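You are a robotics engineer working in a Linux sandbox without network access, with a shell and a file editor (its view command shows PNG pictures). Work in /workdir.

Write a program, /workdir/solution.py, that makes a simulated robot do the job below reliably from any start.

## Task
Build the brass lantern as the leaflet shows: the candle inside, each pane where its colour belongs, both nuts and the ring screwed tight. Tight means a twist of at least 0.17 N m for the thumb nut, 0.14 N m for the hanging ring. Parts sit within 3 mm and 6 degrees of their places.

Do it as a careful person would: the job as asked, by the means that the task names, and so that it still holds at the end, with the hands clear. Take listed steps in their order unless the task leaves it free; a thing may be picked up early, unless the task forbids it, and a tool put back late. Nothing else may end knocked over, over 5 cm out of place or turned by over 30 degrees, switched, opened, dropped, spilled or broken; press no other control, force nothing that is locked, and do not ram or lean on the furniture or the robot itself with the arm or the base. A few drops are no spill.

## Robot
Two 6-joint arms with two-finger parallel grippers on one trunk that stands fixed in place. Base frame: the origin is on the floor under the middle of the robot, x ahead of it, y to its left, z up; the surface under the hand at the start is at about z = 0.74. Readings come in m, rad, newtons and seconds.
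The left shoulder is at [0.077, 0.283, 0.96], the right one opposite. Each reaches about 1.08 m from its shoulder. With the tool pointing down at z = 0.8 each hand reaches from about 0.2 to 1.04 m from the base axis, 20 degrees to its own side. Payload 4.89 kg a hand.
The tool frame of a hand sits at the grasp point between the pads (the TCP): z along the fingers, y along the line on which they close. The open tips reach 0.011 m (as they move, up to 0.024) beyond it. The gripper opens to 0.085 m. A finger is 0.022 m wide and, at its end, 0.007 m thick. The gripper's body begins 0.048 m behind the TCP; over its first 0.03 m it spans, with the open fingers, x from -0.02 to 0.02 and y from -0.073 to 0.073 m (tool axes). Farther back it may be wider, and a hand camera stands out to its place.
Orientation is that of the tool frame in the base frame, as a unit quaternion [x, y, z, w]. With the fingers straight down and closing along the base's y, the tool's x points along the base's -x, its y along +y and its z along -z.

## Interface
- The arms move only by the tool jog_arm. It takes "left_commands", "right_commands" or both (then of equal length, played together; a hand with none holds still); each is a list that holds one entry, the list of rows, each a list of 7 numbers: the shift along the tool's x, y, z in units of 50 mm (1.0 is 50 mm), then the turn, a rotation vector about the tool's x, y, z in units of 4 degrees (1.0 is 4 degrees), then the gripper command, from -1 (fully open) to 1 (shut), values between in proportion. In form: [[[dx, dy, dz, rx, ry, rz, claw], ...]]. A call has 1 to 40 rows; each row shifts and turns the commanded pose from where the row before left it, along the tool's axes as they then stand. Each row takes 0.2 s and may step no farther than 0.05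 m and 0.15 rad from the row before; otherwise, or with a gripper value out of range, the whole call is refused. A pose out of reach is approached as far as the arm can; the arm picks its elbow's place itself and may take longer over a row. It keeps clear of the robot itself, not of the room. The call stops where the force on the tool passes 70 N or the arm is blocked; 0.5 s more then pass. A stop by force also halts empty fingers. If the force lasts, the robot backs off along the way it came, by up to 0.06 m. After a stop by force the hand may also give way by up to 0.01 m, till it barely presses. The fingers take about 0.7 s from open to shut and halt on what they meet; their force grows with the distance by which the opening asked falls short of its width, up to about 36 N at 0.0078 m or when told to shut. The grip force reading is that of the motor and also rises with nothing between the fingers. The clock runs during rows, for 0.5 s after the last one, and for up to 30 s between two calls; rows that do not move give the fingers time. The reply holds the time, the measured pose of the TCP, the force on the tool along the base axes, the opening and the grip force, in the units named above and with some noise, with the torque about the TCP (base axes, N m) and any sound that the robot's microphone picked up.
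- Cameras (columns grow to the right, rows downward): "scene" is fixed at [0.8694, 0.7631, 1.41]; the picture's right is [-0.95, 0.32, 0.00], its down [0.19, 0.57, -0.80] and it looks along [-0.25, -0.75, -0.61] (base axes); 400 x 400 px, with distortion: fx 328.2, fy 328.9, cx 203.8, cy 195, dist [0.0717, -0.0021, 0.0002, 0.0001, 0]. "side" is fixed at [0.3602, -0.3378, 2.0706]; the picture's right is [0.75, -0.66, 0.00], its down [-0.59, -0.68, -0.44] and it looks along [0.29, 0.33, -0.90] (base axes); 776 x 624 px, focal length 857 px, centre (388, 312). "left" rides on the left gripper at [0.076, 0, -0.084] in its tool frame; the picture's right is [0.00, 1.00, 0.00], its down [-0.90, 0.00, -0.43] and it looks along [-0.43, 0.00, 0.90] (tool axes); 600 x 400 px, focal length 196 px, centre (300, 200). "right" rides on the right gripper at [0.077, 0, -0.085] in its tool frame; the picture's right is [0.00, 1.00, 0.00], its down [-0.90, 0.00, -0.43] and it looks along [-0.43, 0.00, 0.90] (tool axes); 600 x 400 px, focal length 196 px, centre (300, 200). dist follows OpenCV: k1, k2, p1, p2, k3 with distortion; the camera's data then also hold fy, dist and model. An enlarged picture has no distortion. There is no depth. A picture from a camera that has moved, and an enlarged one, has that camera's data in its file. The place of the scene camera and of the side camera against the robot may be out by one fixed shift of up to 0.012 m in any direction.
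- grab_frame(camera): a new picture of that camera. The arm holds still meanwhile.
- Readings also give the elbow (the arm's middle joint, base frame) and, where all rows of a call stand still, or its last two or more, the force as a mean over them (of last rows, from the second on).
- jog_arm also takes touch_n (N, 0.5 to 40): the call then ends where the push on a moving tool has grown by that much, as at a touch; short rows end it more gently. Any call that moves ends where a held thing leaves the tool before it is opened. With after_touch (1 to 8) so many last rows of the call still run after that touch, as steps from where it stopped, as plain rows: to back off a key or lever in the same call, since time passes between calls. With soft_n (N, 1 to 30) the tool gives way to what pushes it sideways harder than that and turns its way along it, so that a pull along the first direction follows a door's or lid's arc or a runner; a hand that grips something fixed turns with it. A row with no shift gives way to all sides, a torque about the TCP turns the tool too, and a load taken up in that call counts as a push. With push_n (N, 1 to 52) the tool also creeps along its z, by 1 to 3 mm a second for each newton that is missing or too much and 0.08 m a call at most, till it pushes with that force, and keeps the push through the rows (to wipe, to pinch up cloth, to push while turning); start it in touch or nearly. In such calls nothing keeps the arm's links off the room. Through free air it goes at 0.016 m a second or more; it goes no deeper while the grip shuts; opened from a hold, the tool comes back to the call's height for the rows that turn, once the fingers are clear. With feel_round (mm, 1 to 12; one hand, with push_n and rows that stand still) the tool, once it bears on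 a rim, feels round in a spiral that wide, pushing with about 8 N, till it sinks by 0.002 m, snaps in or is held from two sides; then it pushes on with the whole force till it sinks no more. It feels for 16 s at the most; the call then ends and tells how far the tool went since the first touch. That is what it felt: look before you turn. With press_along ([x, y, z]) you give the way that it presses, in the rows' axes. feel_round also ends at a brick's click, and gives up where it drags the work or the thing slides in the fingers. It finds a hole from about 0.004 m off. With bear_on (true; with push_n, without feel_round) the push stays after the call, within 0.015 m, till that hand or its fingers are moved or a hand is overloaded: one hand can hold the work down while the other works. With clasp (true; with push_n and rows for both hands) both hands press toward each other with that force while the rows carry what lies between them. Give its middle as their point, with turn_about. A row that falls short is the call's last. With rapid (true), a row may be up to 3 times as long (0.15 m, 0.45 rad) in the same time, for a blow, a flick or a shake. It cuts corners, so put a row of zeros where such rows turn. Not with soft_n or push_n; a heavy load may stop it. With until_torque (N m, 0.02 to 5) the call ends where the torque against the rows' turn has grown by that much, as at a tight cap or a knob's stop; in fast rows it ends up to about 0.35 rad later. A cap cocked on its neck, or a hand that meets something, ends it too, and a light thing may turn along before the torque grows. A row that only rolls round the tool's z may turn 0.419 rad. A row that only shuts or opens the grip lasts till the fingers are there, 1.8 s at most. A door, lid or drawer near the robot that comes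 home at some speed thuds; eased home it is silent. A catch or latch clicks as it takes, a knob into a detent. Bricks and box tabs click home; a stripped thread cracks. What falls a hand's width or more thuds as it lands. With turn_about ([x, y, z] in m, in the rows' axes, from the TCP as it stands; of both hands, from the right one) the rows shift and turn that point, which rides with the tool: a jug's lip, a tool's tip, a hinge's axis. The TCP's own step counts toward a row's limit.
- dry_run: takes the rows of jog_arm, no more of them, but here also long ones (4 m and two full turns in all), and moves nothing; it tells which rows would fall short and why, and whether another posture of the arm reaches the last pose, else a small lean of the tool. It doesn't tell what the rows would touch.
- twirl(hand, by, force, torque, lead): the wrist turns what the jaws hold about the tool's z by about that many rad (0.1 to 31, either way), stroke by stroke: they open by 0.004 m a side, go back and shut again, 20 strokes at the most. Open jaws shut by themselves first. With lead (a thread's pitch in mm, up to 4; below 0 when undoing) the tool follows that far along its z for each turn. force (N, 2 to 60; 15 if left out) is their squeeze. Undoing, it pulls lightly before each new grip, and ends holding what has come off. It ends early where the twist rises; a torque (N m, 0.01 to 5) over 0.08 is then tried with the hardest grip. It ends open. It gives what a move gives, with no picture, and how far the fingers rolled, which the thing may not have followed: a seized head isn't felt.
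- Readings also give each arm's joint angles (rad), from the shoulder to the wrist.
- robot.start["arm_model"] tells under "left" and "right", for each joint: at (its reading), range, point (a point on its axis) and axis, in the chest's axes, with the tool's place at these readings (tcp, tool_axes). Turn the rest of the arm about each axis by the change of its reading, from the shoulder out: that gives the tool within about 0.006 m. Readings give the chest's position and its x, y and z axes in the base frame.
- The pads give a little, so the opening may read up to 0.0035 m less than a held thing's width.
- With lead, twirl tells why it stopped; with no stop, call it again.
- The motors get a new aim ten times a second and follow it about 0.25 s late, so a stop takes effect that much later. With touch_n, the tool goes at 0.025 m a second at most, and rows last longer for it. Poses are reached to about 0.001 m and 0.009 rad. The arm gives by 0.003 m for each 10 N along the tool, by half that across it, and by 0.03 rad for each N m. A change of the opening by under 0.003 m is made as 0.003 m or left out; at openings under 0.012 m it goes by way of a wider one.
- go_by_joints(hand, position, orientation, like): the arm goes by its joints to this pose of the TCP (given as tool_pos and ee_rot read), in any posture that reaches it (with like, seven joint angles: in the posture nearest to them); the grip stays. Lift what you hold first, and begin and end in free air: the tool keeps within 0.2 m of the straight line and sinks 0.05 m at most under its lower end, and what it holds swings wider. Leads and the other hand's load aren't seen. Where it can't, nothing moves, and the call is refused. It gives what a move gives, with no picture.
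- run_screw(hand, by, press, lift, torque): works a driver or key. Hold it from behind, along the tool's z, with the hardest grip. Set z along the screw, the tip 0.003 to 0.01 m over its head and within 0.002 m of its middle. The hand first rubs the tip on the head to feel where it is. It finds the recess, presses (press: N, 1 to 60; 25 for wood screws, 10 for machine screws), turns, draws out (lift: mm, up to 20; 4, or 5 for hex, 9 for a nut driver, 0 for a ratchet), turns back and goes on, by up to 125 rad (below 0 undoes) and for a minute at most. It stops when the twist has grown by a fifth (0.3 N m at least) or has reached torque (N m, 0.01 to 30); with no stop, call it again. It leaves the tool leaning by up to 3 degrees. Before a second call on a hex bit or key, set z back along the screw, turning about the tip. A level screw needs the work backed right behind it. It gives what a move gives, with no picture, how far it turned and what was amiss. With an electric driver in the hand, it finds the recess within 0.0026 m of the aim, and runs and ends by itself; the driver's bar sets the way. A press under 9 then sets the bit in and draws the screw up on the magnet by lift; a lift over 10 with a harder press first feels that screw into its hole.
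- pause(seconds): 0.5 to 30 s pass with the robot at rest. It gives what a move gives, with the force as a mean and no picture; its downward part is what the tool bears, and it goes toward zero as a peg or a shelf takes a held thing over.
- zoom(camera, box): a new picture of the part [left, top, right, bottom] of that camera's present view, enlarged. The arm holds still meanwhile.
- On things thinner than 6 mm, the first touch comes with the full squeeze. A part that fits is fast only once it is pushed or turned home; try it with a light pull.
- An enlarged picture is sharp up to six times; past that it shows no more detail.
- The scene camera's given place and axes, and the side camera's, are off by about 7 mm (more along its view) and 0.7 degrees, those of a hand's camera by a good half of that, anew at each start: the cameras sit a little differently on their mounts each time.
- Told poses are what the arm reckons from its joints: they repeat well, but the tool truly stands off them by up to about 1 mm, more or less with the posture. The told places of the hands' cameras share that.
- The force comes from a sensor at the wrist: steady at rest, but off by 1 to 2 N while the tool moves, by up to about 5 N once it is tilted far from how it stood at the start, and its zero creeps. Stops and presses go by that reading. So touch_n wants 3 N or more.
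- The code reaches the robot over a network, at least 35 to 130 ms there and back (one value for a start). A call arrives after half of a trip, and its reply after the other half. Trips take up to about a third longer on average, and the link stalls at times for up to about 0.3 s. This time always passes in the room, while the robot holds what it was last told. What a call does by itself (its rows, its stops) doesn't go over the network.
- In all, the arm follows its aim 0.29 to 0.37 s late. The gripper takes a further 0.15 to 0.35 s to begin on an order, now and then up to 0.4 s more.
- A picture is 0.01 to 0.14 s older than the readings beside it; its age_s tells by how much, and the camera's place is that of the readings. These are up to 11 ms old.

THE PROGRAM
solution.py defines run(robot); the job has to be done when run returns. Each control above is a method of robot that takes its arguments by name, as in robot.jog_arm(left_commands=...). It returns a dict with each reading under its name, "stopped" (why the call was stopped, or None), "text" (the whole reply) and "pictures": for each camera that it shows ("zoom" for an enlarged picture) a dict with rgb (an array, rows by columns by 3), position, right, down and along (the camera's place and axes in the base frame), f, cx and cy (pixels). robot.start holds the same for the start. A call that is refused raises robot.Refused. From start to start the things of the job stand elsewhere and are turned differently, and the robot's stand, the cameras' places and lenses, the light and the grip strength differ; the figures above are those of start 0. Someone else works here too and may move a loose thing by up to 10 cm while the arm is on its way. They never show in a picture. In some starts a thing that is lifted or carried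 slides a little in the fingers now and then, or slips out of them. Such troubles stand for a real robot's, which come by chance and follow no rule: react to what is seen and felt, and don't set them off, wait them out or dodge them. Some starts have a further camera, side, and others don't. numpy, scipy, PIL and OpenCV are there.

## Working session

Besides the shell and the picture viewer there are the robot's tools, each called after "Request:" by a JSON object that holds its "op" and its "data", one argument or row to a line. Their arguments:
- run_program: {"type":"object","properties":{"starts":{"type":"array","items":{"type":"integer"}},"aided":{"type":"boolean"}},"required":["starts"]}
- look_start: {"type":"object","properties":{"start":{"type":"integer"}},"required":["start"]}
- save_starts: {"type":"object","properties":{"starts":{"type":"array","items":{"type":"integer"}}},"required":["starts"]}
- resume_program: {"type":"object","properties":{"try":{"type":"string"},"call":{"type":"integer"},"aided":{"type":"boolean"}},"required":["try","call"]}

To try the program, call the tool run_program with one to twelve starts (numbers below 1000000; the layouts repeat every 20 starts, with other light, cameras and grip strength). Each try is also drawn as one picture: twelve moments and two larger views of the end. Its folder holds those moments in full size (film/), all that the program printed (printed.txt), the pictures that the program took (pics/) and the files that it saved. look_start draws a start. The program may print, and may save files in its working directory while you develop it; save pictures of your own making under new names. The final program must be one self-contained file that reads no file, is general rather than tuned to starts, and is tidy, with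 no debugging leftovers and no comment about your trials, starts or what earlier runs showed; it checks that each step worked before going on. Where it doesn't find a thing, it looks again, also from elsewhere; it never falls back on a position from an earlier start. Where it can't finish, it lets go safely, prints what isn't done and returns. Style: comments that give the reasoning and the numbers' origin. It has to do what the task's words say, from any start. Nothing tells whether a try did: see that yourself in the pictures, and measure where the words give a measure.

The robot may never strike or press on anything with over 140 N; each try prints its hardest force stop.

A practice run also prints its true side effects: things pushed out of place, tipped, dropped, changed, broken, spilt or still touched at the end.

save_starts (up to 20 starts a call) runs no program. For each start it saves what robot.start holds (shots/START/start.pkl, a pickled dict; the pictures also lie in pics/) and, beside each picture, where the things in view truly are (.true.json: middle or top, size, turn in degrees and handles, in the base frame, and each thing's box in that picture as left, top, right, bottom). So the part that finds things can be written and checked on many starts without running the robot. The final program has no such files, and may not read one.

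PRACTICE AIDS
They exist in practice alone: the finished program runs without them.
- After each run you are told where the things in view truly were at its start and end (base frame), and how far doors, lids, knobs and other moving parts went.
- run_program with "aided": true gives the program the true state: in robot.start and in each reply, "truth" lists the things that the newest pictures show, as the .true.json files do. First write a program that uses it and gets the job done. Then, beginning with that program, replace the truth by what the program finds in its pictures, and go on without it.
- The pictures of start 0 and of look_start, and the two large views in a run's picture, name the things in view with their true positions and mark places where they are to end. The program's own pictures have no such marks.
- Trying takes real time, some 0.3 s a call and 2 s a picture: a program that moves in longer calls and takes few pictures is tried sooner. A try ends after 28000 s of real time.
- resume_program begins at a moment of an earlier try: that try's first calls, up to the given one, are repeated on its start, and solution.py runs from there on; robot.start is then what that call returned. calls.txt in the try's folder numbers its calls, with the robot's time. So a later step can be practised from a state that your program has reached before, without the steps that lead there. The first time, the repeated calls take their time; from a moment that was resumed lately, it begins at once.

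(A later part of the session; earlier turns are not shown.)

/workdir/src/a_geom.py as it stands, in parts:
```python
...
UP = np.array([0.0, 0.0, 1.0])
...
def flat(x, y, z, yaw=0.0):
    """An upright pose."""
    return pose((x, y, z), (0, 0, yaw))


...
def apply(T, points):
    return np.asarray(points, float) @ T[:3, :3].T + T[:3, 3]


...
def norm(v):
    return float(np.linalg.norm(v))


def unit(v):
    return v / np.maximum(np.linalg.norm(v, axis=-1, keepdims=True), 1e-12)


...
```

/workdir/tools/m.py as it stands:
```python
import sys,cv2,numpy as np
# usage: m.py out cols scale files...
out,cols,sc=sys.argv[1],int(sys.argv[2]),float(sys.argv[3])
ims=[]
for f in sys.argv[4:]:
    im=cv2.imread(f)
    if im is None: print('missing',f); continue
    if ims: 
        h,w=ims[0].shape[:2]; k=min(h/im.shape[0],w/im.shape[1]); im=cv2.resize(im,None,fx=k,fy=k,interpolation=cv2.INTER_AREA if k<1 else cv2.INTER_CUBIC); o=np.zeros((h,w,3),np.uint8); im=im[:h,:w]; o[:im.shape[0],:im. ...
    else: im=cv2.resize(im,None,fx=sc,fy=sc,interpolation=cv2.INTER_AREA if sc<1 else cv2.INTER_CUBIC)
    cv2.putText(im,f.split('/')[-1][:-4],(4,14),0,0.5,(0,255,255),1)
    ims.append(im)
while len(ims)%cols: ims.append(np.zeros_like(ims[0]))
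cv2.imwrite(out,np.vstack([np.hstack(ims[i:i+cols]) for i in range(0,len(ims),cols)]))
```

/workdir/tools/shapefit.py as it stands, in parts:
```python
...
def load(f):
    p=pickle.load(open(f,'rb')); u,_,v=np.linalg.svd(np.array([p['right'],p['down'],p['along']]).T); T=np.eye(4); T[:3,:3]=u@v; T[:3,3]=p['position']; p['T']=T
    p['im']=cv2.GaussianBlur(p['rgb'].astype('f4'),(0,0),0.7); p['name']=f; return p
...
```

```bash
cd /workdir; python3 - <<'E'
import json,glob,numpy as np
for s in range(20):
    seen={}
    for f in glob.glob(f'shots/{s}/pics/*.true.json'):
        for t in json.load(open(f))['things']:
            c=t.get('centre') or t.get('top')
            seen[(t['name'],tuple(c))]=t
    o=[]
    for (n,c),t in sorted(seen.items()):
        if 'pane' in n and 'rack' not in n: n=n[0].upper()
        else: n=n.split()[-1]
        if n in ('R','G','B'): o.append(f"{n}({c[0]:.2f},{c[1]:.2f})"); continue
        o.append(f"{n}({c[0]:.2f},{c[1]:.2f},{t.get('turn_degrees',t.get('turn',t.get('yaw_deg')))})")
    print(s,' '.join(o))
E
```

```text
0 B(0.86,-0.20) B(0.87,0.19) G(0.86,-0.27) G(0.87,0.34) ring(0.90,0.06,None) frame(0.70,0.14,None) roof(0.70,-0.17,None) rack(0.86,-0.20,None) rack(0.87,0.27,None) candle(0.75,0.33,None) R(0.86,-0.12) R(0.87,0.27) nut(0.60,0.37,None) nut(0.66,0.33,None)
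1 B(0.81,-0.18) B(0.81,0.20) G(0.75,0.34) G(0.83,-0.25) ring(0.64,-0.10,None) frame(0.69,0.06,None) roof(0.63,-0.20,None) rack(0.78,0.27,None) rack(0.81,-0.18,None) candle(0.54,0.21,None) R(0.78,0.27) R(0.78,-0.11) nut(0.61,0.21,None) nut(0.66,0.41,None)
2 B(0.69,0.30) B(0.72,-0.10) G(0.61,0.42) G(0.72,-0.18) ring(0.63,-0.12,None) frame(0.54,0.10,None) roof(0.63,-0.37,None) rack(0.65,0.36,None) rack(0.72,-0.10,None) candle(0.75,0.20,None) R(0.65,0.36) R(0.73,-0.03) nut(0.45,0.38,None) nut(0.76,0.14,None)
3 B(0.73,0.23) B(0.85,-0.27) G(0.76,0.38) G(0.87,-0.34) ring(0.63,-0.05,None) frame(0.81,0.00,None) roof(0.66,-0.30,None) rack(0.74,0.31,None) candle(0.61,0.07,None) R(0.74,0.31) R(0.82,-0.20) nut(0.62,0.15,None) nut(0.85,0.15,None)
4 B(0.84,0.27) B(0.85,-0.24) G(0.78,0.41) G(0.83,-0.31) ring(0.69,0.00,None) frame(0.82,0.02,None) roof(0.68,-0.27,None) rack(0.81,0.34,None) rack(0.85,-0.24,None) candle(0.68,0.07,None) R(0.81,0.34) R(0.87,-0.17) nut(0.65,0.14,None) nut(0.93,0.28,None)
5 B(0.68,0.15) B(0.76,-0.29) G(0.73,0.29) G(0.75,-0.36) ring(0.78,-0.46,None) frame(0.72,-0.06,None) roof(0.61,-0.31,None) rack(0.70,0.22,None) rack(0.76,-0.29,None) candle(0.54,-0.09,None) R(0.70,0.22) R(0.76,-0.21) nut(0.54,-0.04,None) nut(0.86,0.23,None)
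6 B(0.69,0.15) B(0.72,-0.27) G(0.63,0.29) G(0.72,-0.34) ring(0.52,-0.14,None) frame(0.64,-0.01,None) roof(0.56,-0.35,None) leaflet(0.92,-0.07,None) rack(0.66,0.23,None) rack(0.72,-0.27,None) candle(0.48,0.18,None) R(0.66,0.23) R(0.73,-0.19) nut(0.50,0.03,None) nut(0.60,0.42,None)
7 B(0.79,0.23) B(0.80,-0.28) G(0.74,0.38) G(0.83,-0.36) ring(0.69,-0.14,None) frame(0.70,-0.00,None) roof(0.58,-0.34,None) rack(0.76,0.30,None) rack(0.80,-0.28,None) candle(0.54,-0.10,None) R(0.76,0.30) R(0.78,-0.21) nut(0.66,0.24,None) nut(0.78,0.12,None)
8 B(0.87,0.20) B(0.92,-0.14) G(0.92,0.34) G(0.93,-0.22) ring(0.89,0.01,None) frame(0.75,0.01,None) roof(0.74,-0.24,None) rack(0.89,0.28,None) candle(0.79,0.15,None) R(0.89,0.28) R(0.91,-0.07) nut(0.62,0.23,None) nut(0.68,0.22,None)
9 B(0.76,-0.15) B(0.80,0.35) G(0.75,-0.23) G(0.79,0.50) ring(0.83,0.15,None) frame(0.63,0.16,None) roof(0.61,-0.14,None) rack(0.76,-0.15,None) rack(0.80,0.43,None) candle(0.52,0.32,None) R(0.76,-0.08) R(0.80,0.43) nut(0.78,0.61,None) nut(0.82,0.25,None)
10 B(0.75,0.20) B(0.84,-0.20) G(0.73,0.35) G(0.83,-0.27) ring(0.73,-0.08,None) frame(0.80,0.06,None) roof(0.61,-0.33,None) rack(0.74,0.28,None) rack(0.84,-0.20,None) candle(0.60,-0.02,None) R(0.74,0.28) R(0.86,-0.12) nut(0.56,0.14,None) nut(0.66,-0.08,None)
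11 B(0.86,0.32) B(0.87,-0.16) G(0.85,-0.23) G(0.89,0.47) ring(0.70,0.30,None) frame(0.76,0.11,None) roof(0.70,-0.17,None) rack(0.87,-0.16,None) candle(0.59,0.08,None) R(0.88,0.40) R(0.90,-0.09) nut(0.60,0.23,None) nut(0.91,0.05,None)
12 B(0.71,-0.26) B(0.77,0.25) G(0.72,-0.34) G(0.79,0.40) ring(0.74,-0.10,None) frame(0.69,0.05,None) roof(0.56,-0.21,None) rack(0.71,-0.26,None) rack(0.78,0.33,None) candle(0.57,0.02,None) R(0.69,-0.19) R(0.78,0.33) nut(0.57,0.14,None) nut(0.68,0.33,None)
13 B(0.63,0.18) B(0.71,-0.22) G(0.63,0.33) G(0.72,-0.30) ring(0.45,-0.00,None) frame(0.61,0.03,None) roof(0.51,-0.39,None) rack(0.63,0.26,None) rack(0.71,-0.22,None) candle(0.54,0.22,None) R(0.63,0.26) R(0.71,-0.15) nut(0.50,0.29,None) nut(0.81,0.27,None)
14 B(0.74,-0.10) B(0.76,0.25) G(0.72,0.39) G(0.76,-0.17) ring(0.55,-0.03,None) frame(0.51,0.12,None) roof(0.69,-0.39,None) leaflet(0.92,0.02,None) rack(0.74,0.32,None) rack(0.74,-0.10,None) candle(0.63,0.24,None) R(0.72,-0.02) R(0.74,0.32) nut(0.56,0.24,None) nut(0.60,0.30,None)
15 B(0.73,0.24) B(0.75,-0.15) G(0.74,0.39) G(0.77,-0.22) ring(0.59,-0.04,None) frame(0.59,0.12,None) roof(0.56,-0.28,None) rack(0.73,0.32,None) rack(0.75,-0.15,None) candle(0.77,0.07,None) R(0.73,-0.07) R(0.73,0.32) nut(0.59,0.25,None) nut(0.61,0.30,None)
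16 B(0.84,-0.28) B(0.85,0.17) G(0.82,-0.36) G(0.87,0.32) ring(0.87,-0.12,None) frame(0.78,0.05,None) roof(0.67,-0.37,None) rack(0.84,-0.28,None) candle(0.64,0.14,None) R(0.86,-0.21) R(0.86,0.24) nut(0.62,0.20,None) nut(0.71,-0.11,None)
17 B(0.70,0.20) B(0.80,-0.28) G(0.78,0.33) G(0.79,-0.35) ring(0.90,-0.01,None) frame(0.71,0.01,None) roof(0.62,-0.40,None) rack(0.74,0.27,None) rack(0.80,-0.28,None) candle(0.88,0.17,None) R(0.74,0.27) R(0.81,-0.20) nut(0.57,-0.02,None) nut(0.88,0.06,None)
18 B(0.83,-0.23) B(0.85,0.19) G(0.83,0.34) G(0.83,-0.30) ring(0.64,-0.02,None) frame(0.80,0.04,None) roof(0.64,-0.22,None) rack(0.83,-0.23,None) rack(0.84,0.26,None) candle(0.72,0.28,None) R(0.82,-0.15) R(0.84,0.26) nut(0.58,0.43,None) nut(0.70,0.22,None)
19 B(0.65,-0.23) B(0.70,0.24) G(0.63,-0.31) G(0.65,0.39) ring(0.46,-0.09,None) frame(0.55,0.07,None) roof(0.47,-0.20,None) rack(0.65,-0.23,None) rack(0.67,0.32,None) candle(0.51,0.23,None) R(0.67,0.32) R(0.68,-0.16) nut(0.46,0.19,None) nut(0.53,0.43,None)
```

View /workdir/runs/003_start18/leaf_all.png

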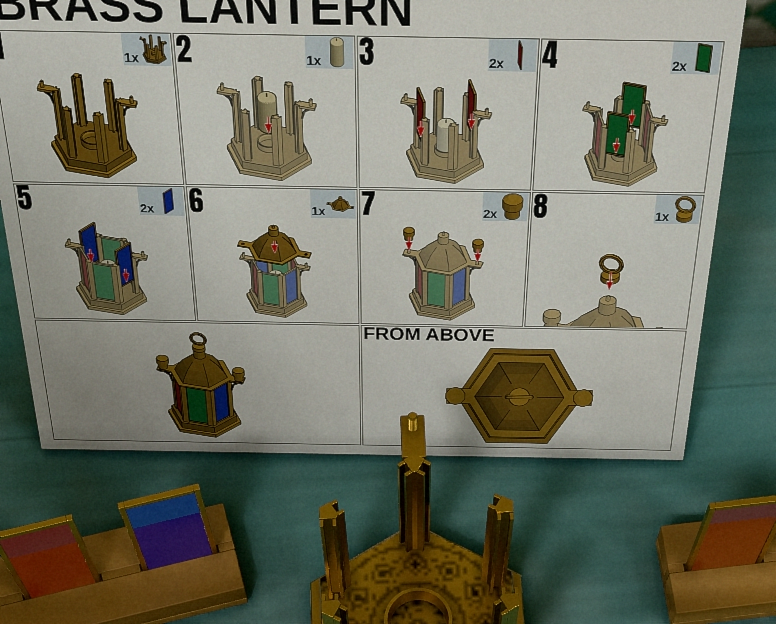

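View /workdir/start0/pics/000_left.png

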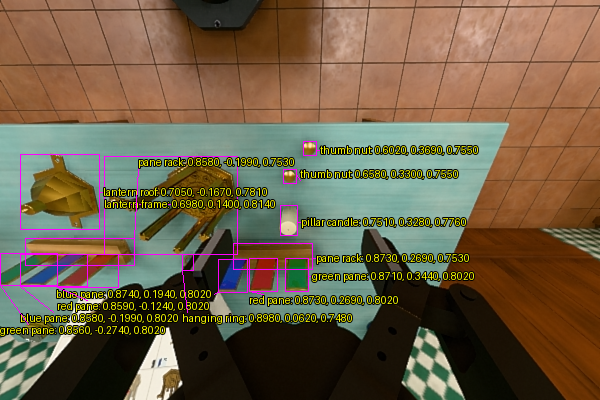

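View /workdir/v/a.png

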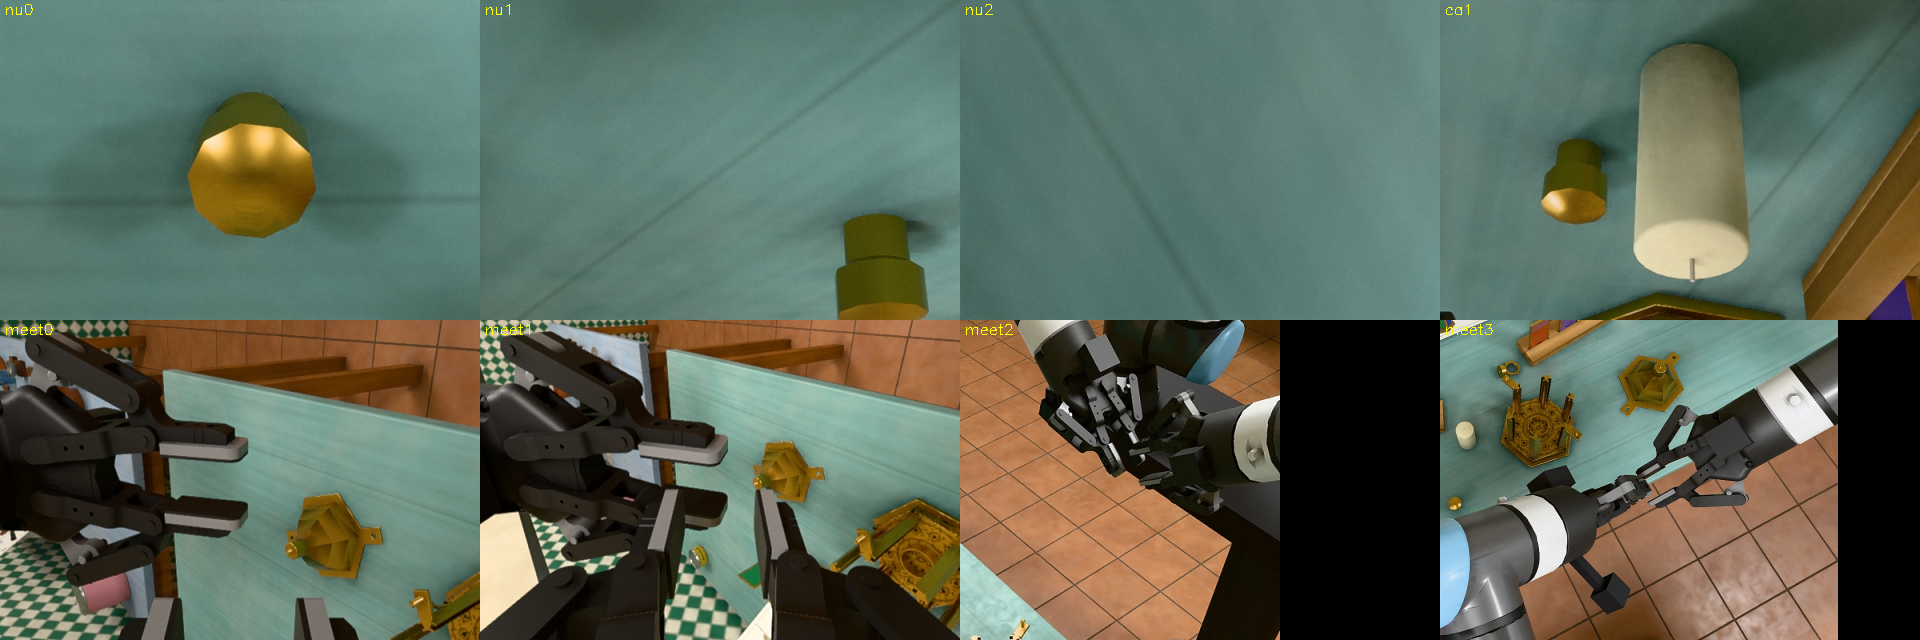

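```bash
cd /workdir; grep -E "CAM|^jog" runs/006_start8/printed.txt | cut -c1-190 | head -40; cat runs/006_start8/calls.txt | head -12; python3 - <<'E'
import pickle
d=pickle.load(open('shots/0/start.pkl','rb'))
print(d.keys()); print(d['text'][:1500]); print({k:v for k,v in d['pictures']['left'].items() if k!='rgb'}); print(d['arm_model'])
E
```

```text
jog l t=3.8 p=[0.6201 0.5505 0.8998] yaw=-0.11 tilt=0.16 F=[ 0.4 -0.5  0.9] T=[0.08 0.05 0.02] w=0.0853 ff=0.0 q7=-0.466 stop=None rt=3.0
   CAM [619.4383 551.2559 899.9598] [-0.021   0.1069 -0.0772] cmd [620. 550. 900.]
jog l t=5.2 p=[0.6202 0.5503 0.9   ] yaw=-0.11 tilt=0.16 F=[ 0.6 -0.4  0.8] T=[0.06 0.08 0.01] w=0.0853 ff=0.1 q7=-0.466 stop=None rt=1.6
   CAM [619.446  551.2527 900.0741] [-0.0236  0.0993 -0.0759] cmd [620.3 550.  900. ]
jog l t=6.5 p=[0.6202 0.5503 0.9   ] yaw=-0.11 tilt=0.16 F=[ 0.8 -0.5  0.6] T=[0.06 0.1  0.01] w=0.0853 ff=0.0 q7=-0.466 stop=None rt=1.4
   CAM [619.457  551.2527 899.9773] [-0.0236  0.0941 -0.0759] cmd [620.6 550.  900. ]
jog l t=8.0 p=[0.6202 0.5503 0.9   ] yaw=-0.11 tilt=0.16 F=[ 0.5 -0.6  0.8] T=[0.08 0.05 0.01] w=0.0853 ff=0.1 q7=-0.466 stop=None rt=1.1
   CAM [619.457  551.2527 900.0773] [-0.0236  0.0941 -0.0759] cmd [620.6 550.3 900. ]
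jog l t=9.3 p=[0.6202 0.5503 0.9   ] yaw=-0.11 tilt=0.16 F=[ 0.3 -0.7  0.9] T=[0.09 0.03 0.01] w=0.0853 ff=0.1 q7=-0.466 stop=None rt=1.2
   CAM [619.457  551.2527 900.0773] [-0.0236  0.0941 -0.0759] cmd [620.6 549.8 900. ]
jog l t=10.7 p=[0.6202 0.5503 0.9   ] yaw=-0.11 tilt=0.16 F=[ 0.5 -0.3  0.9] T=[0.05 0.06 0.01] w=0.0853 ff=0.1 q7=-0.466 stop=None rt=1.5
   CAM [619.446  551.1527 899.9741] [-0.0236  0.0993 -0.0759] cmd [619.6 549.8 900. ]
jog l t=12.1 p=[0.6197 0.5499 0.8801] yaw=-0.11 tilt=0.16 F=[0.6 0.2 0.4] T=[-0.02  0.08  0.02] w=0.0853 ff=0.1 q7=-0.464 stop=None rt=1.3
   CAM [619.1867 550.3132 880.2981] [-0.0411  0.0761 -0.0898] cmd [619.6 549.8 880. ]
jog l t=13.7 p=[0.6197 0.55   0.8306] yaw=-0.11 tilt=0.16 F=[0.7 0.  0.4] T=[-0.01  0.09  0.02] w=0.0853 ff=0.1 q7=-0.464 stop=None rt=1.8
   CAM [619.268  550.3099 830.7806] [-0.0465  0.0889 -0.0857] cmd [619.6 549.8 830. ]
jog l t=16.1 p=[0.6197 0.5499 0.8306] yaw=-0.11 tilt=0.16 F=[ 0.7 -0.2  0.4] T=[0.04 0.1  0.02] w=0.0 ff=25.4 q7=-0.464 stop=None rt=2.4
jog l t=17.8 p=[0.6201 0.5501 0.7752] yaw=-0.11 tilt=0.16 F=[0.7 0.1 0. ] T=[0.   0.12 0.01] w=0.0 ff=25.2 q7=-0.466 stop=None rt=2.7
   CAM [619.4758 550.6132 775.3948] [-0.0439  0.0813 -0.087 ] cmd [620. 550. 775.]
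jog l t=20.3 p=[0.6203 0.5503 0.7638] yaw=-0.11 tilt=0.16 F=[0.6 0.1 1.2] T=[0.   0.06 0.01] w=0.0 ff=25.7 q7=-0.464 stop=stopped in row 9 (left hand): the force on the tool changed by as mu
   CAM [619.6758 550.6604 763.5948] [-0.0278  0.0813 -0.0693] cmd [620.3 550.3 763.8]
jog l t=21.9 p=[0.6203 0.5503 0.7638] yaw=-0.11 tilt=0.16 F=[0.3 0.2 0.4] T=[-0.03  0.05  0.01] w=0.0 ff=25.1 q7=-0.464 stop=None rt=1.7
   CAM [619.6758 550.6604 763.5948] [-0.0278  0.0813 -0.0693] cmd [620.3 550.3 763.8]
jog l t=23.6 p=[0.6203 0.5503 0.7637] yaw=-0.11 tilt=0.11 F=[-0.7 -0.1  5.4] T=[-0.05  0.09  0.01] w=0.0 ff=24.7 q7=-0.464 stop=None rt=2.1
   CAM [619.6945 550.6901 763.6124] [-0.0267  0.0685 -0.0488] cmd [620.296 550.296 761.8  ]
jog l t=25.3 p=[0.6203 0.5503 0.7637] yaw=-0.11 tilt=0.11 F=[-0.4 -0.4  5.2] T=[-0.01  0.12  0.01] w=0.0 ff=25.9 q7=-0.464 stop=None rt=2.0
   CAM [619.6945 550.6901 763.6124] [-0.0267  0.0685 -0.0488] cmd [620.296 550.296 761.8  ]
jog l t=27.1 p=[0.6203 0.5503 0.7637] yaw=-0.11 tilt=0.00 F=[-2.3 -0.9 10.2] T=[-0.01  0.07  0.02] w=0.0 ff=25.6 q7=-0.464 stop=None rt=1.9
   CAM [619.7055 550.7198 763.5156] [-0.0256  0.0633 -0.0341] cmd [620.292 550.292 759.8  ]
jog l t=28.9 p=[0.6202 0.5504 0.7796] yaw=-0.11 tilt=0.16 F=[0.6 0.  0.7] T=[ 0.01  0.08 -0.01] w=0.0 ff=24.5 q7=-0.466 stop=None rt=2.2
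   CAM [619.5977 550.9417 779.5014] [-0.0248  0.071  -0.0842] cmd [620.332  550.332  779.7999]
jog l t=31.7 p=[0.6195 0.5494 1.0496] yaw=-0.11 tilt=0.16 F=[ 0.1  0.1 -0.1] T=[-0.01  0.01 -0.01] w=0.0 ff=25.8 q7=-0.464 stop=None rt=3.2
jog l t=33.4 p=[0.6196 0.5495 1.0495] yaw=-0.11 tilt=0.16 F=[0.2 0.  0.4] T=[ 0.    0.02 -0.02] w=0.0299 ff=0.0 q7=-0.464 stop=None rt=1.6
jog r t=35.2 p=[ 0.6332 -0.2978  1.0962] yaw=-0.00 tilt=0.00 F=[ 0.3 -0.3  0. ] T=[ 0.05  0.05 -0.01] w=0.0265 ff=0.0 q7=-0.021 stop=None rt=2.6
jog r t=38.8 p=[ 0.5199 -0.2004  1.0803] yaw=89.92 tilt=0.16 F=[ 0.7  0.  -0.2] T=[0.01 0.09 0.  ] w=0.0265 ff=0.1 q7=-1.389 stop=None rt=3.9
jog r t=41.5 p=[ 0.52   -0.0164  1.0925] yaw=89.70 tilt=52.99 F=[-0.8 -2.3 -1.7] T=[ 0.45 -0.1  -0.12] w=0.0265 ff=0.0 q7=-1.304 stop=None rt=3.3
jog l t=44.3 p=[0.5193 0.249  1.1188] yaw=-0.00 tilt=0.23 F=[ 0.6  0.3 -0.3] T=[-0.05  0.1   0.01] w=0.0299 ff=0.1 q7=0.08 stop=None rt=3.3
jog l t=46.9 p=[0.5203 0.1108 1.1624] yaw=-0.00 tilt=52.72 F=[-1.2 -2.9  0.5] T=[ 0.3  -0.15  0.14] w=0.0299 ff=0.1 q7=-0.063 stop=None rt=3.0
jog l t=49.4 p=[0.5207 0.0352 1.1054] yaw=-0.00 tilt=52.72 F=[-1.1 -2.5  0.9] T=[ 0.3  -0.13  0.12] w=0.0299 ff=0.0 q7=0.202 stop=None rt=2.7
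1 0.1 s dry_run
2 0.3 s dry_run
3 0.4 s dry_run
4 0.6 s dry_run
5 0.7 s dry_run
6 0.8 s dry_run
7 1.0 s dry_run
8 1.1 s dry_run
9 3.8 s jog_arm
10 3.9 s grab_frame
11 5.2 s jog_arm
12 5.3 s grab_frame
dict_keys(['stopped', 'text', 'time', 'left_tool_pos', 'left_ee_rot', 'left_contact_force', 'left_torque', 'left_gripper_width', 'left_finger_force', 'left_joint angles', 'left_elbow', 'right_tool_pos', 'right_ee_rot', 'right_contact_force', 'right_torque', 'right_gripper_width', 'right_finger_force', 'right_joint angles', 'right_elbow', 'chest position', 'chest axes', 'pictures', 'arm_model'])
time: 0.0
left_tool_pos: [0.6075, 0.3513, 1.0439]
left_ee_rot: [0.0, 1.0, 0.0, 0.0]
left_contact_force: [0.0, 0.0, 0.0]
left_torque: [0.0, 0.0, 0.0]
left_gripper_width: 0.0853
left_finger_force: 0.0
left_joint angles: [-0.12, 0.129, 0.0, 1.688, 1.817, 1.571, -0.12]
left_elbow: [0.115, 0.4201, 1.3809]
right_tool_pos: [0.5874, -0.2066, 1.0126]
right_ee_rot: [0.0, 1.0, 0.0, 0.0]
right_contact_force: [0.0, 0.0, 0.0]
right_torque: [0.0, 0.0, 0.0]
right_gripper_width: 0.0853
right_finger_force: 0.1
right_joint angles: [0.147, 0.19, 0.0, 1.698, 1.888, 1.571, 0.148]
right_elbow: [0.1391, -0.4011, 1.3769]
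chest position: [0.0, 0.0001, 0.9599]
chest axes: [[1.0, -0.0002, 0.0], [0.0002, 1.0, 0.0], [0.0, 0.0, 1.0]]
{'position': array([0.5306, 0.3512, 1.1285]), 'right': array([-9.0e-04,  1.0e+00,  1.4e-03]), 'down': array([9.028e-01, 3.000e-04, 4.300e-01]), 'along': array([ 0.43  ,  0.0017, -0.9028]), 'f': 196.0, 'cx': 300.0, 'cy': 200.0, 'age_s': 0.124}
{'left': {'at': [-0.12078, 0.12968, 0.0, 1.68686, 1.81619, 1.57062, -0.1206], 'range': [[-2.96706, 2.96706], [-1.65806, 1.95477], [0.0, 0.0], [0.03491, 2.86234], [-1.15192, 4.76475], [-2.96706, 2.96706], [-3.05433, 3.05433]], 'point': [[0.06, 0.42, 0.0], [0.0766, 0.283, 0.0], [0.0766, 0.283, 0.0], [0.1154, 0.4197, 0.4214], [0.4929, 0.4655, 0.326], [0.5082, 0.3394, 0.326], [0.6074, 0.3514, 0.226]], 'axis': [[0.0, 0.0, -1.0], [-0.1205, 0.9927, 0.0], [0.0, 0.0, 0.0], [-0.1205, 0.9927, 0.0], [0.1205, -0.9927, 0.0], [0.9927, 0.1205, -0.0004], [0.0004, 0.0003, 1.0]], 'slides': [False, False, False, False, False, False, False], 'tcp': [0.6073, 0.3514, 0.084], 'tool_axes': [[-1.0, -0.0003, 0.0004], [-0.0003, 1.0, -0.0003], [-0.0004, -0.0003, -1.0]]}, 'right': {'at': [0.14696, 0.19094, 0.0, 1.69751, 1.88775, 1.57132, 0.14765], 'range': [[-2.96706, 2.96706], [-1.65806, 1.95477], [0.0, 0.0], [0.03491, 2.86234], [-1.15192, 4.76475], [-2.96706, 2.96706], [-3.05433, 3.05433]], 'point': [[0.06, -0.42, 0.0], [0.0398, -0.2835, 0.0], [0.0398, -0.2835, 0.0], [0.1388, -0.4013, 0.4173], [0.5072, -0.3467, 0.2948], [0.4886, -0.2211, 0.2948], [0.5874, -0.2065, 0.1948]], 'axis': [[0.0, 0.0, 1.0], [-0.1465, 0.9892, 0.0], [0.0, 0.0, 0.0], [-0.1465, 0.9892, 0.0], [0.1465, -0.9892, 0.0], [-0.9892, -0.1465, 0.0007], [-0.0007, -0.0006, -1.0]], 'slides': [False, False, False, False, False, False, False], 'tcp': [0.5873, -0.2066, 0.0527], 'tool_axes': [[-1.0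, 0.0007, 0.0007], [0.0007, 1.0, -0.0006], [-0.0007, -0.0006, -1.0]]}}
```

```bash
cd /workdir; python3 tools/m.py v/a.png 4 0.75 runs/004_start10/w0.0.png runs/004_start10/w0.02.png runs/004_start10/w0.034.png runs/004_start10/w0.06.png runs/005_start18/pa*.png runs/005_start18/ri*.png runs/003_start18/rack.png; ls runs/005_start18/*.png | tr '\n' ' '; cat src/x2.py
```

```text
runs/005_start18/ca0.png runs/005_start18/ca1.png runs/005_start18/film.png runs/005_start18/fr0.png runs/005_start18/fr0_0.png runs/005_start18/fr0_1.png runs/005_start18/fr0_2.png runs/005_start18/fr0_3.png runs/005_start18/fr1.png runs/005_start18/fr1_0.png runs/005_start18/fr1_1.png runs/005_start18/fr1_2.png runs/005_start18/fr1_3.png runs/005_start18/fr2.png runs/005_start18/fr2_0.png runs/005_start18/fr2_1.png runs/005_start18/fr2_2.png runs/005_start18/fr2_3.png runs/005_start18/fr3.png runs/005_start18/fr3_0.png runs/005_start18/fr3_1.png runs/005_start18/fr3_2.png runs/005_start18/fr3_3.png runs/005_start18/fr4.png runs/005_start18/fr4_0.png runs/005_start18/fr4_1.png runs/005_start18/fr4_2.png runs/005_start18/fr4_3.png runs/005_start18/nu0.png runs/005_start18/nu1.png runs/005_start18/nu2.png runs/005_start18/pa0.png runs/005_start18/pa1.png runs/005_start18/pa2.png runs/005_start18/rf0.png runs/005_start18/rf1.png runs/005_start18/rf2.png runs/005_start18/rf3.png runs/005_start18/ri0.png runs/005_start18/ri1.png runs/005_start18/ri2.png runs/005_start18/ri3.png runs/005_start18/ro0.png runs/005_start18/ro1.png runs/005_start18/ro2.png runs/005_start18/ro3.png runs/005_start18/ro4.png runs/005_start18/ro_top.png def run(robot):
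    L=Arm(robot,'left'); R=Arm(robot,'right')
    S=robot.start
    R.go([0.45,-0.5,1.1],DOWN)
    def views(A,c,size,tag,vs):
        for i,(yaw,h,back,tilt) in enumerate(vs):
            a=np.radians(yaw)
            if A.p[2]<0.95: A.go([A.cp[0],A.cp[1],0.97],still=0)
            p=[c[0]-back*np.cos(a),c[1]-back*np.sin(a),h]
            if h<0.95: A.go([p[0],p[1],0.97],down(a,np.radians(-tilt)),still=0)
            A.go(p,down(a,np.radians(-tilt)))
            A.look(c,size,f'{tag}{i}')
            if tag=='fr':
                for k in (0,1,2,3):
                    b=np.radians(fr['yaw']+60*k); A.look([c[0]+0.06*np.cos(b),c[1]+0.06*np.sin(b),0.872],0.06,f'{tag}{i}_{k}')
    fr=things(S,'lantern frame')[0]; c=np.array(fr['centre']); c[2]=0.82
    views(L,c,0.24,'fr',[(0,0.97,0.0,0),(90,0.96,0.02,0),(-80,0.96,0.0,0),(10,0.95,0.1,25),(-60,0.95,0.10,25)])
    views(L,things(S,'pillar candle')[0]['centre'],0.1,'ca',[(0,0.9,0.03,0),(-70,0.87,0.06,30)])
    views(L,sorted(things(S,'thumb nut'),key=lambda t:t['centre'][0])[0]['centre'],0.05,'nu',[(0,0.84,0.0,0),(-60,0.81,0.06,35),(60,0.85,-0.05,0)])
    views(L,sorted(things(S,'red pane'),key=lambda t:-t['centre'][1])[0]['centre'],0.14,'pa',[(0,0.92,0.06,0),(-80,0.93,0.0,0),(0,0.9,0.1,25)])
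    views(L,things(S,'hanging ring')[0]['centre'],0.07,'ri',[(0,0.86,-0.03,0),(-90,0.86,0.0,0),(-40,0.86,0.06,25),(60,0.86,0.03,0)])
    L.go([L.cp[0],L.cp[1],1.05],still=0);L.go([0.45,0.5,1.1],DOWN)
    views(R,things(S,'lantern roof')[0]['centre'],0.2,'ro',[(0,0.93,-0.03,0),(90,0.93,0.0,0),(-80,0.93,0.0,0),(10,0.85,0.13,30),(80,0.85,0.13,30)])
    R.look(np.array(things(S,'lantern roof')[0]['centre'])+[0,0,0.03],0.05,'ro_top')
    R.go([R.cp[0],R.cp[1],1.05],still=0)
    views(R,c,0.24,'rf',[(0,0.97,0.0,0),(90,0.96,0.02,0),(-80,0.96,0.0,0),(10,0.95,0.1,25)])
```

View /workdir/v/a.png

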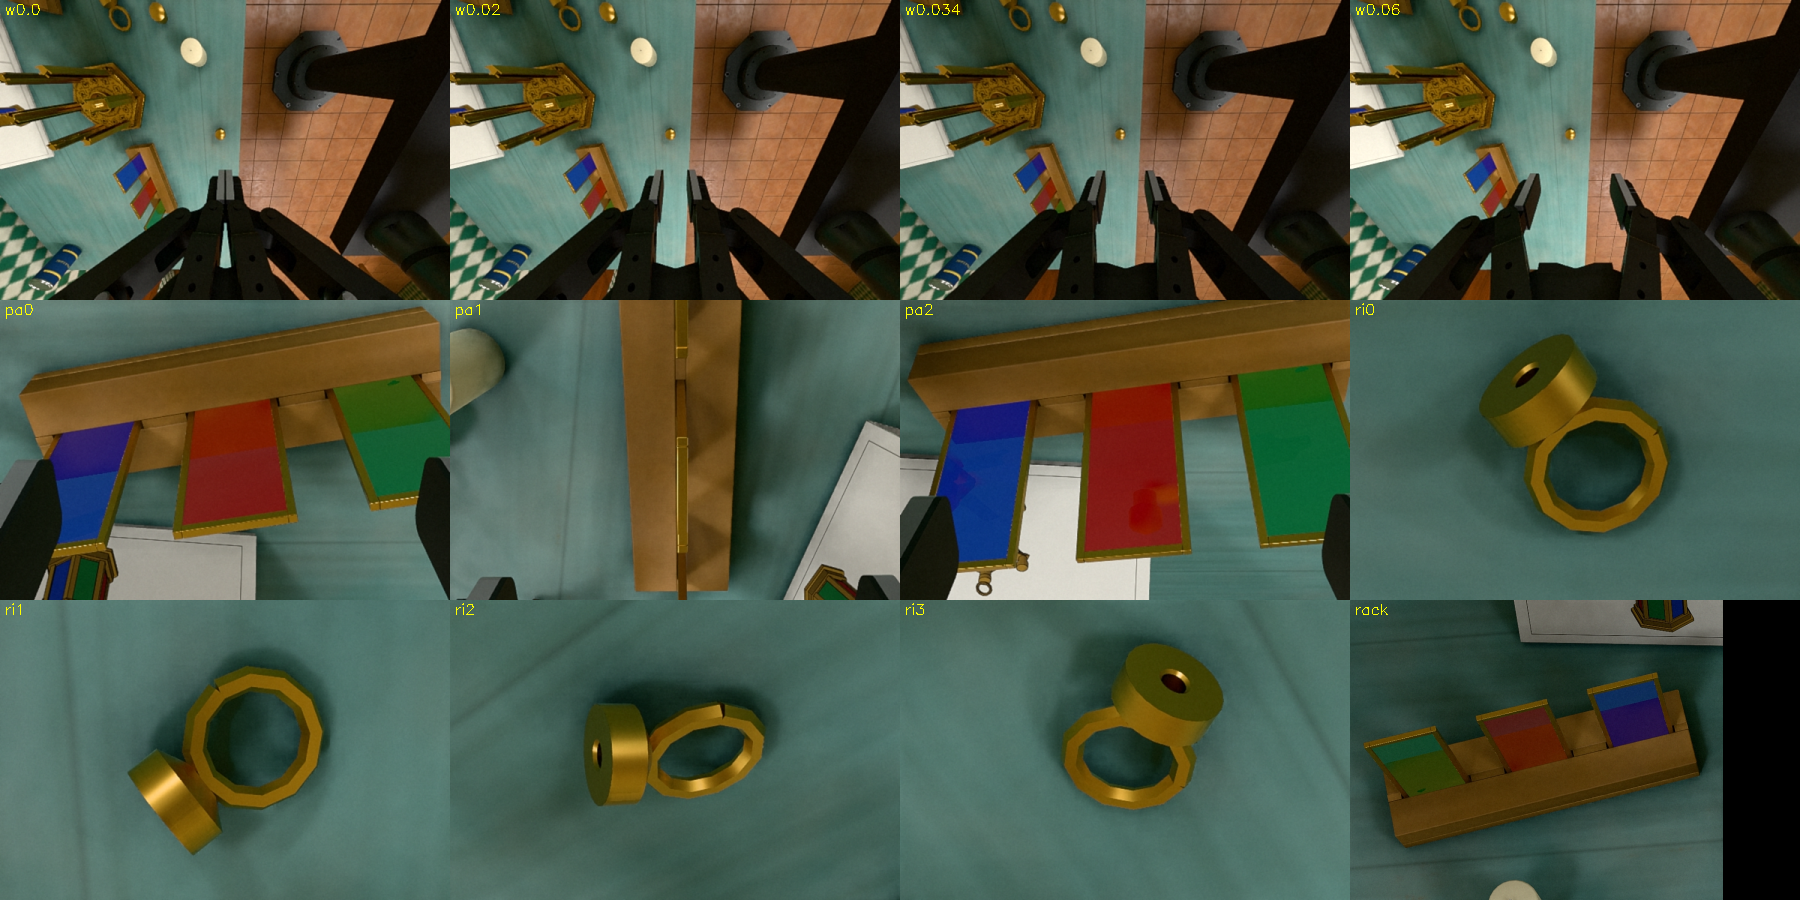

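```bash
cd /workdir; export OMP_NUM_THREADS=1 OPENBLAS_NUM_THREADS=1; python3 - <<'E'
import sys; sys.path.insert(0,'src')
from a_geom import *
import pickle,json,glob
np.set_printoptions(precision=2,suppress=True,linewidth=200)
for side in('left','right'):
    o=[]
    for s in range(20):
        d=pickle.load(open(f'shots/{s}/start.pkl','rb')); p=d['pictures'][side]
        R=Rotation.from_quat(d[side+'_ee_rot']).as_matrix()
        C=R.T@np.array([p['right'],p['down'],p['along']]).T
        o.append([*(R.T@(p['position']-d[side+'_tool_pos'])*1000),np.degrees(np.arctan2(-C[0,2],C[2,2])),p['f'],len(p)])
    o=np.array(o); print(side,o.mean(0),o.std(0))
    o=[]
    for f in glob.glob('runs/00[45]*/*.pkl'):
        p=pickle.load(open(f,'rb'))
        if 'tool_p' not in p: continue
        isr=f.split('/')[-1][:2] in('ro','rf')
        if isr!=(side=='right'): continue
        R=p['tool_R']; C=R.T@np.array([p['right'],p['down'],p['along']]).T
        if p['f']>200 and abs(p['cx']-300)<1e-6 and abs(p['cy']-200)<1e-6: C=C*np.nan
        o.append([*(R.T@(p['position']-p['tool_p'])*1000),np.degrees(np.arctan2(-C[0,2],C[2,2]))])
    o=np.array(o); print(side,len(o),np.nanmean(o,0),np.nanstd(o,0))
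def stretch(p,z,sg):
    base=np.array([0.06,0.42*sg,0.96]); W=p-0.242*z-base
    pan=np.arctan2(W[1],W[0])+sg*np.arcsin(0.134/np.hypot(*W[:2])); a=np.array([-np.sin(pan),np.cos(pan),0])
    k=unit(np.cross(z,a)); w=W-0.1*k; w-=a*(w@a); return norm(w)
for s in range(20):
    th=[t for f in glob.glob(f'shots/{s}/pics/*.true.json') for t in json.load(open(f))['things'] if t['name']=='lantern frame'][0]
    F=flat(*th['centre'][:2],.74,np.radians(th['yaw']))
    best=lambda p:min(stretch(apply(F,p),-UP,sg) for sg in(1,-1))
    print(s,th['centre'][:2],th['yaw'],'slots',np.array([best([.05*np.cos(a),.05*np.sin(a),.255]) for a in np.radians(np.arange(30,360,60))])*1000,'studs',np.array([best([x,0,.185]) for x in(.08,-.08)])*1000,'ring',round(best([0,0,.26])*1000),'roofR',round(stretch(apply(F,[0,0,.245]),-UP,-1)*1000))
E
```

```text
left [ 76.84   0.05 -85.16  25.48 196.     9.  ] [0.41 0.34 0.22 0.04 0.   0.  ]
left 102 [ 76.64   0.   -85.13  25.46] [0.43 0.37 0.21 0.05]
right [ 76.81  -0.01 -85.88  25.47 196.     9.  ] [0.4  0.42 0.29 0.07 0.   0.  ]
right 20 [ 76.57  -0.08 -85.85  25.47] [0.42 0.42 0.35 0.04]
0 [0.698, 0.14] 59.0 slots [629.84 600.81 619.42 665.3  692.08 675.13] studs [633.39 613.97] ring 648 roofR 785
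1 [0.689, 0.058] 4.0 slots [694.6  648.26 626.95 653.9  699.93 719.42] studs [712.7  584.98] ring 675 roofR 729
2 [0.542, 0.104] 158.0 slots [505.52 547.87 579.79 571.64 530.73 496.46] studs [432.52 579.39] ring 540 roofR 656
3 [0.805, 0.003] -91.0 slots [796.82 835.34 795.97 753.32 751.79 755.06] studs [737.51 737.56] ring 795 roofR 792
4 [0.819, 0.024] -90.0 slots [818.5  837.81 798.74 755.83 753.71 776.53] studs [759.78 740.67] ring 797 roofR 814
5 [0.721, -0.056] -70.0 slots [717.95 746.12 730.02 684.32 653.95 671.57] studs [667.29 670.46] ring 702 roofR 696
6 [0.641, -0.008] 99.0 slots [624.67 619.6  622.7  664.99 702.37 658.36] studs [590.9  603.81] ring 663 roofR 656
7 [0.696, -0.002] 2.0 slots [728.47 681.81 661.6  659.35 682.74 729.43] studs [747.97 616.68] ring 708 roofR 702
8 [0.747, 0.015] 23.0 slots [746.71 702.82 697.26 710.94 748.47 783.47] studs [765.36 655.53] ring 742 roofR 751
9 [0.626, 0.16] -87.0 slots [617.62 619.35 582.48 541.74 539.82 578.83] studs [587.8  517.74] ring 581 roofR 748
10 [0.798, 0.062] 8.0 slots [783.36 736.17 714.51 741.84 788.74 808.68] studs [804.7  675.65] ring 763 roofR 816
11 [0.756, 0.108] -130.0 slots [720.22 752.63 741.72 697.41 662.75 674.72] studs [665.71 707.83] ring 709 roofR 809
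12 [0.691, 0.047] -88.0 slots [721.4  719.4  679.14 639.   641.21 683.33] studs [663.55 615.95] ring 682 roofR 724
13 [0.61, 0.029] 18.0 slots [632.92 590.13 584.61 613.05 643.11 668.5 ] studs [646.89 555.98] ring 628 roofR 654
14 [0.514, 0.117] -171.0 slots [499.78 541.46 553.68 525.46 482.79 469.25] studs [425.18 533.82] ring 513 roofR 648
15 [0.593, 0.124] -85.0 slots [607.92 604.93 565.71 527.59 530.92 572.  ] studs [582.07 497.83] ring 569 roofR 702
16 [0.777, 0.049] -180.0 slots [724.9  771.04 796.43 775.66 728.76 702.34] studs [658.28 796.22] ring 751 roofR 793
17 [0.706, 0.015] 120.0 slots [660.65 675.88 697.36 744.22 730.2  683.48] studs [615.55 697.2 ] ring 709 roofR 719
18 [0.798, 0.045] 178.0 slots [742.44 784.98 815.8  796.68 749.85 721.67] studs [676.5 817.6] ring 770 roofR 807
19 [0.553, 0.074] 175.0 slots [539.75 584.24 605.47 584.15 539.66 516.38] studs [466.   596.33] ring 563 roofR 643
```

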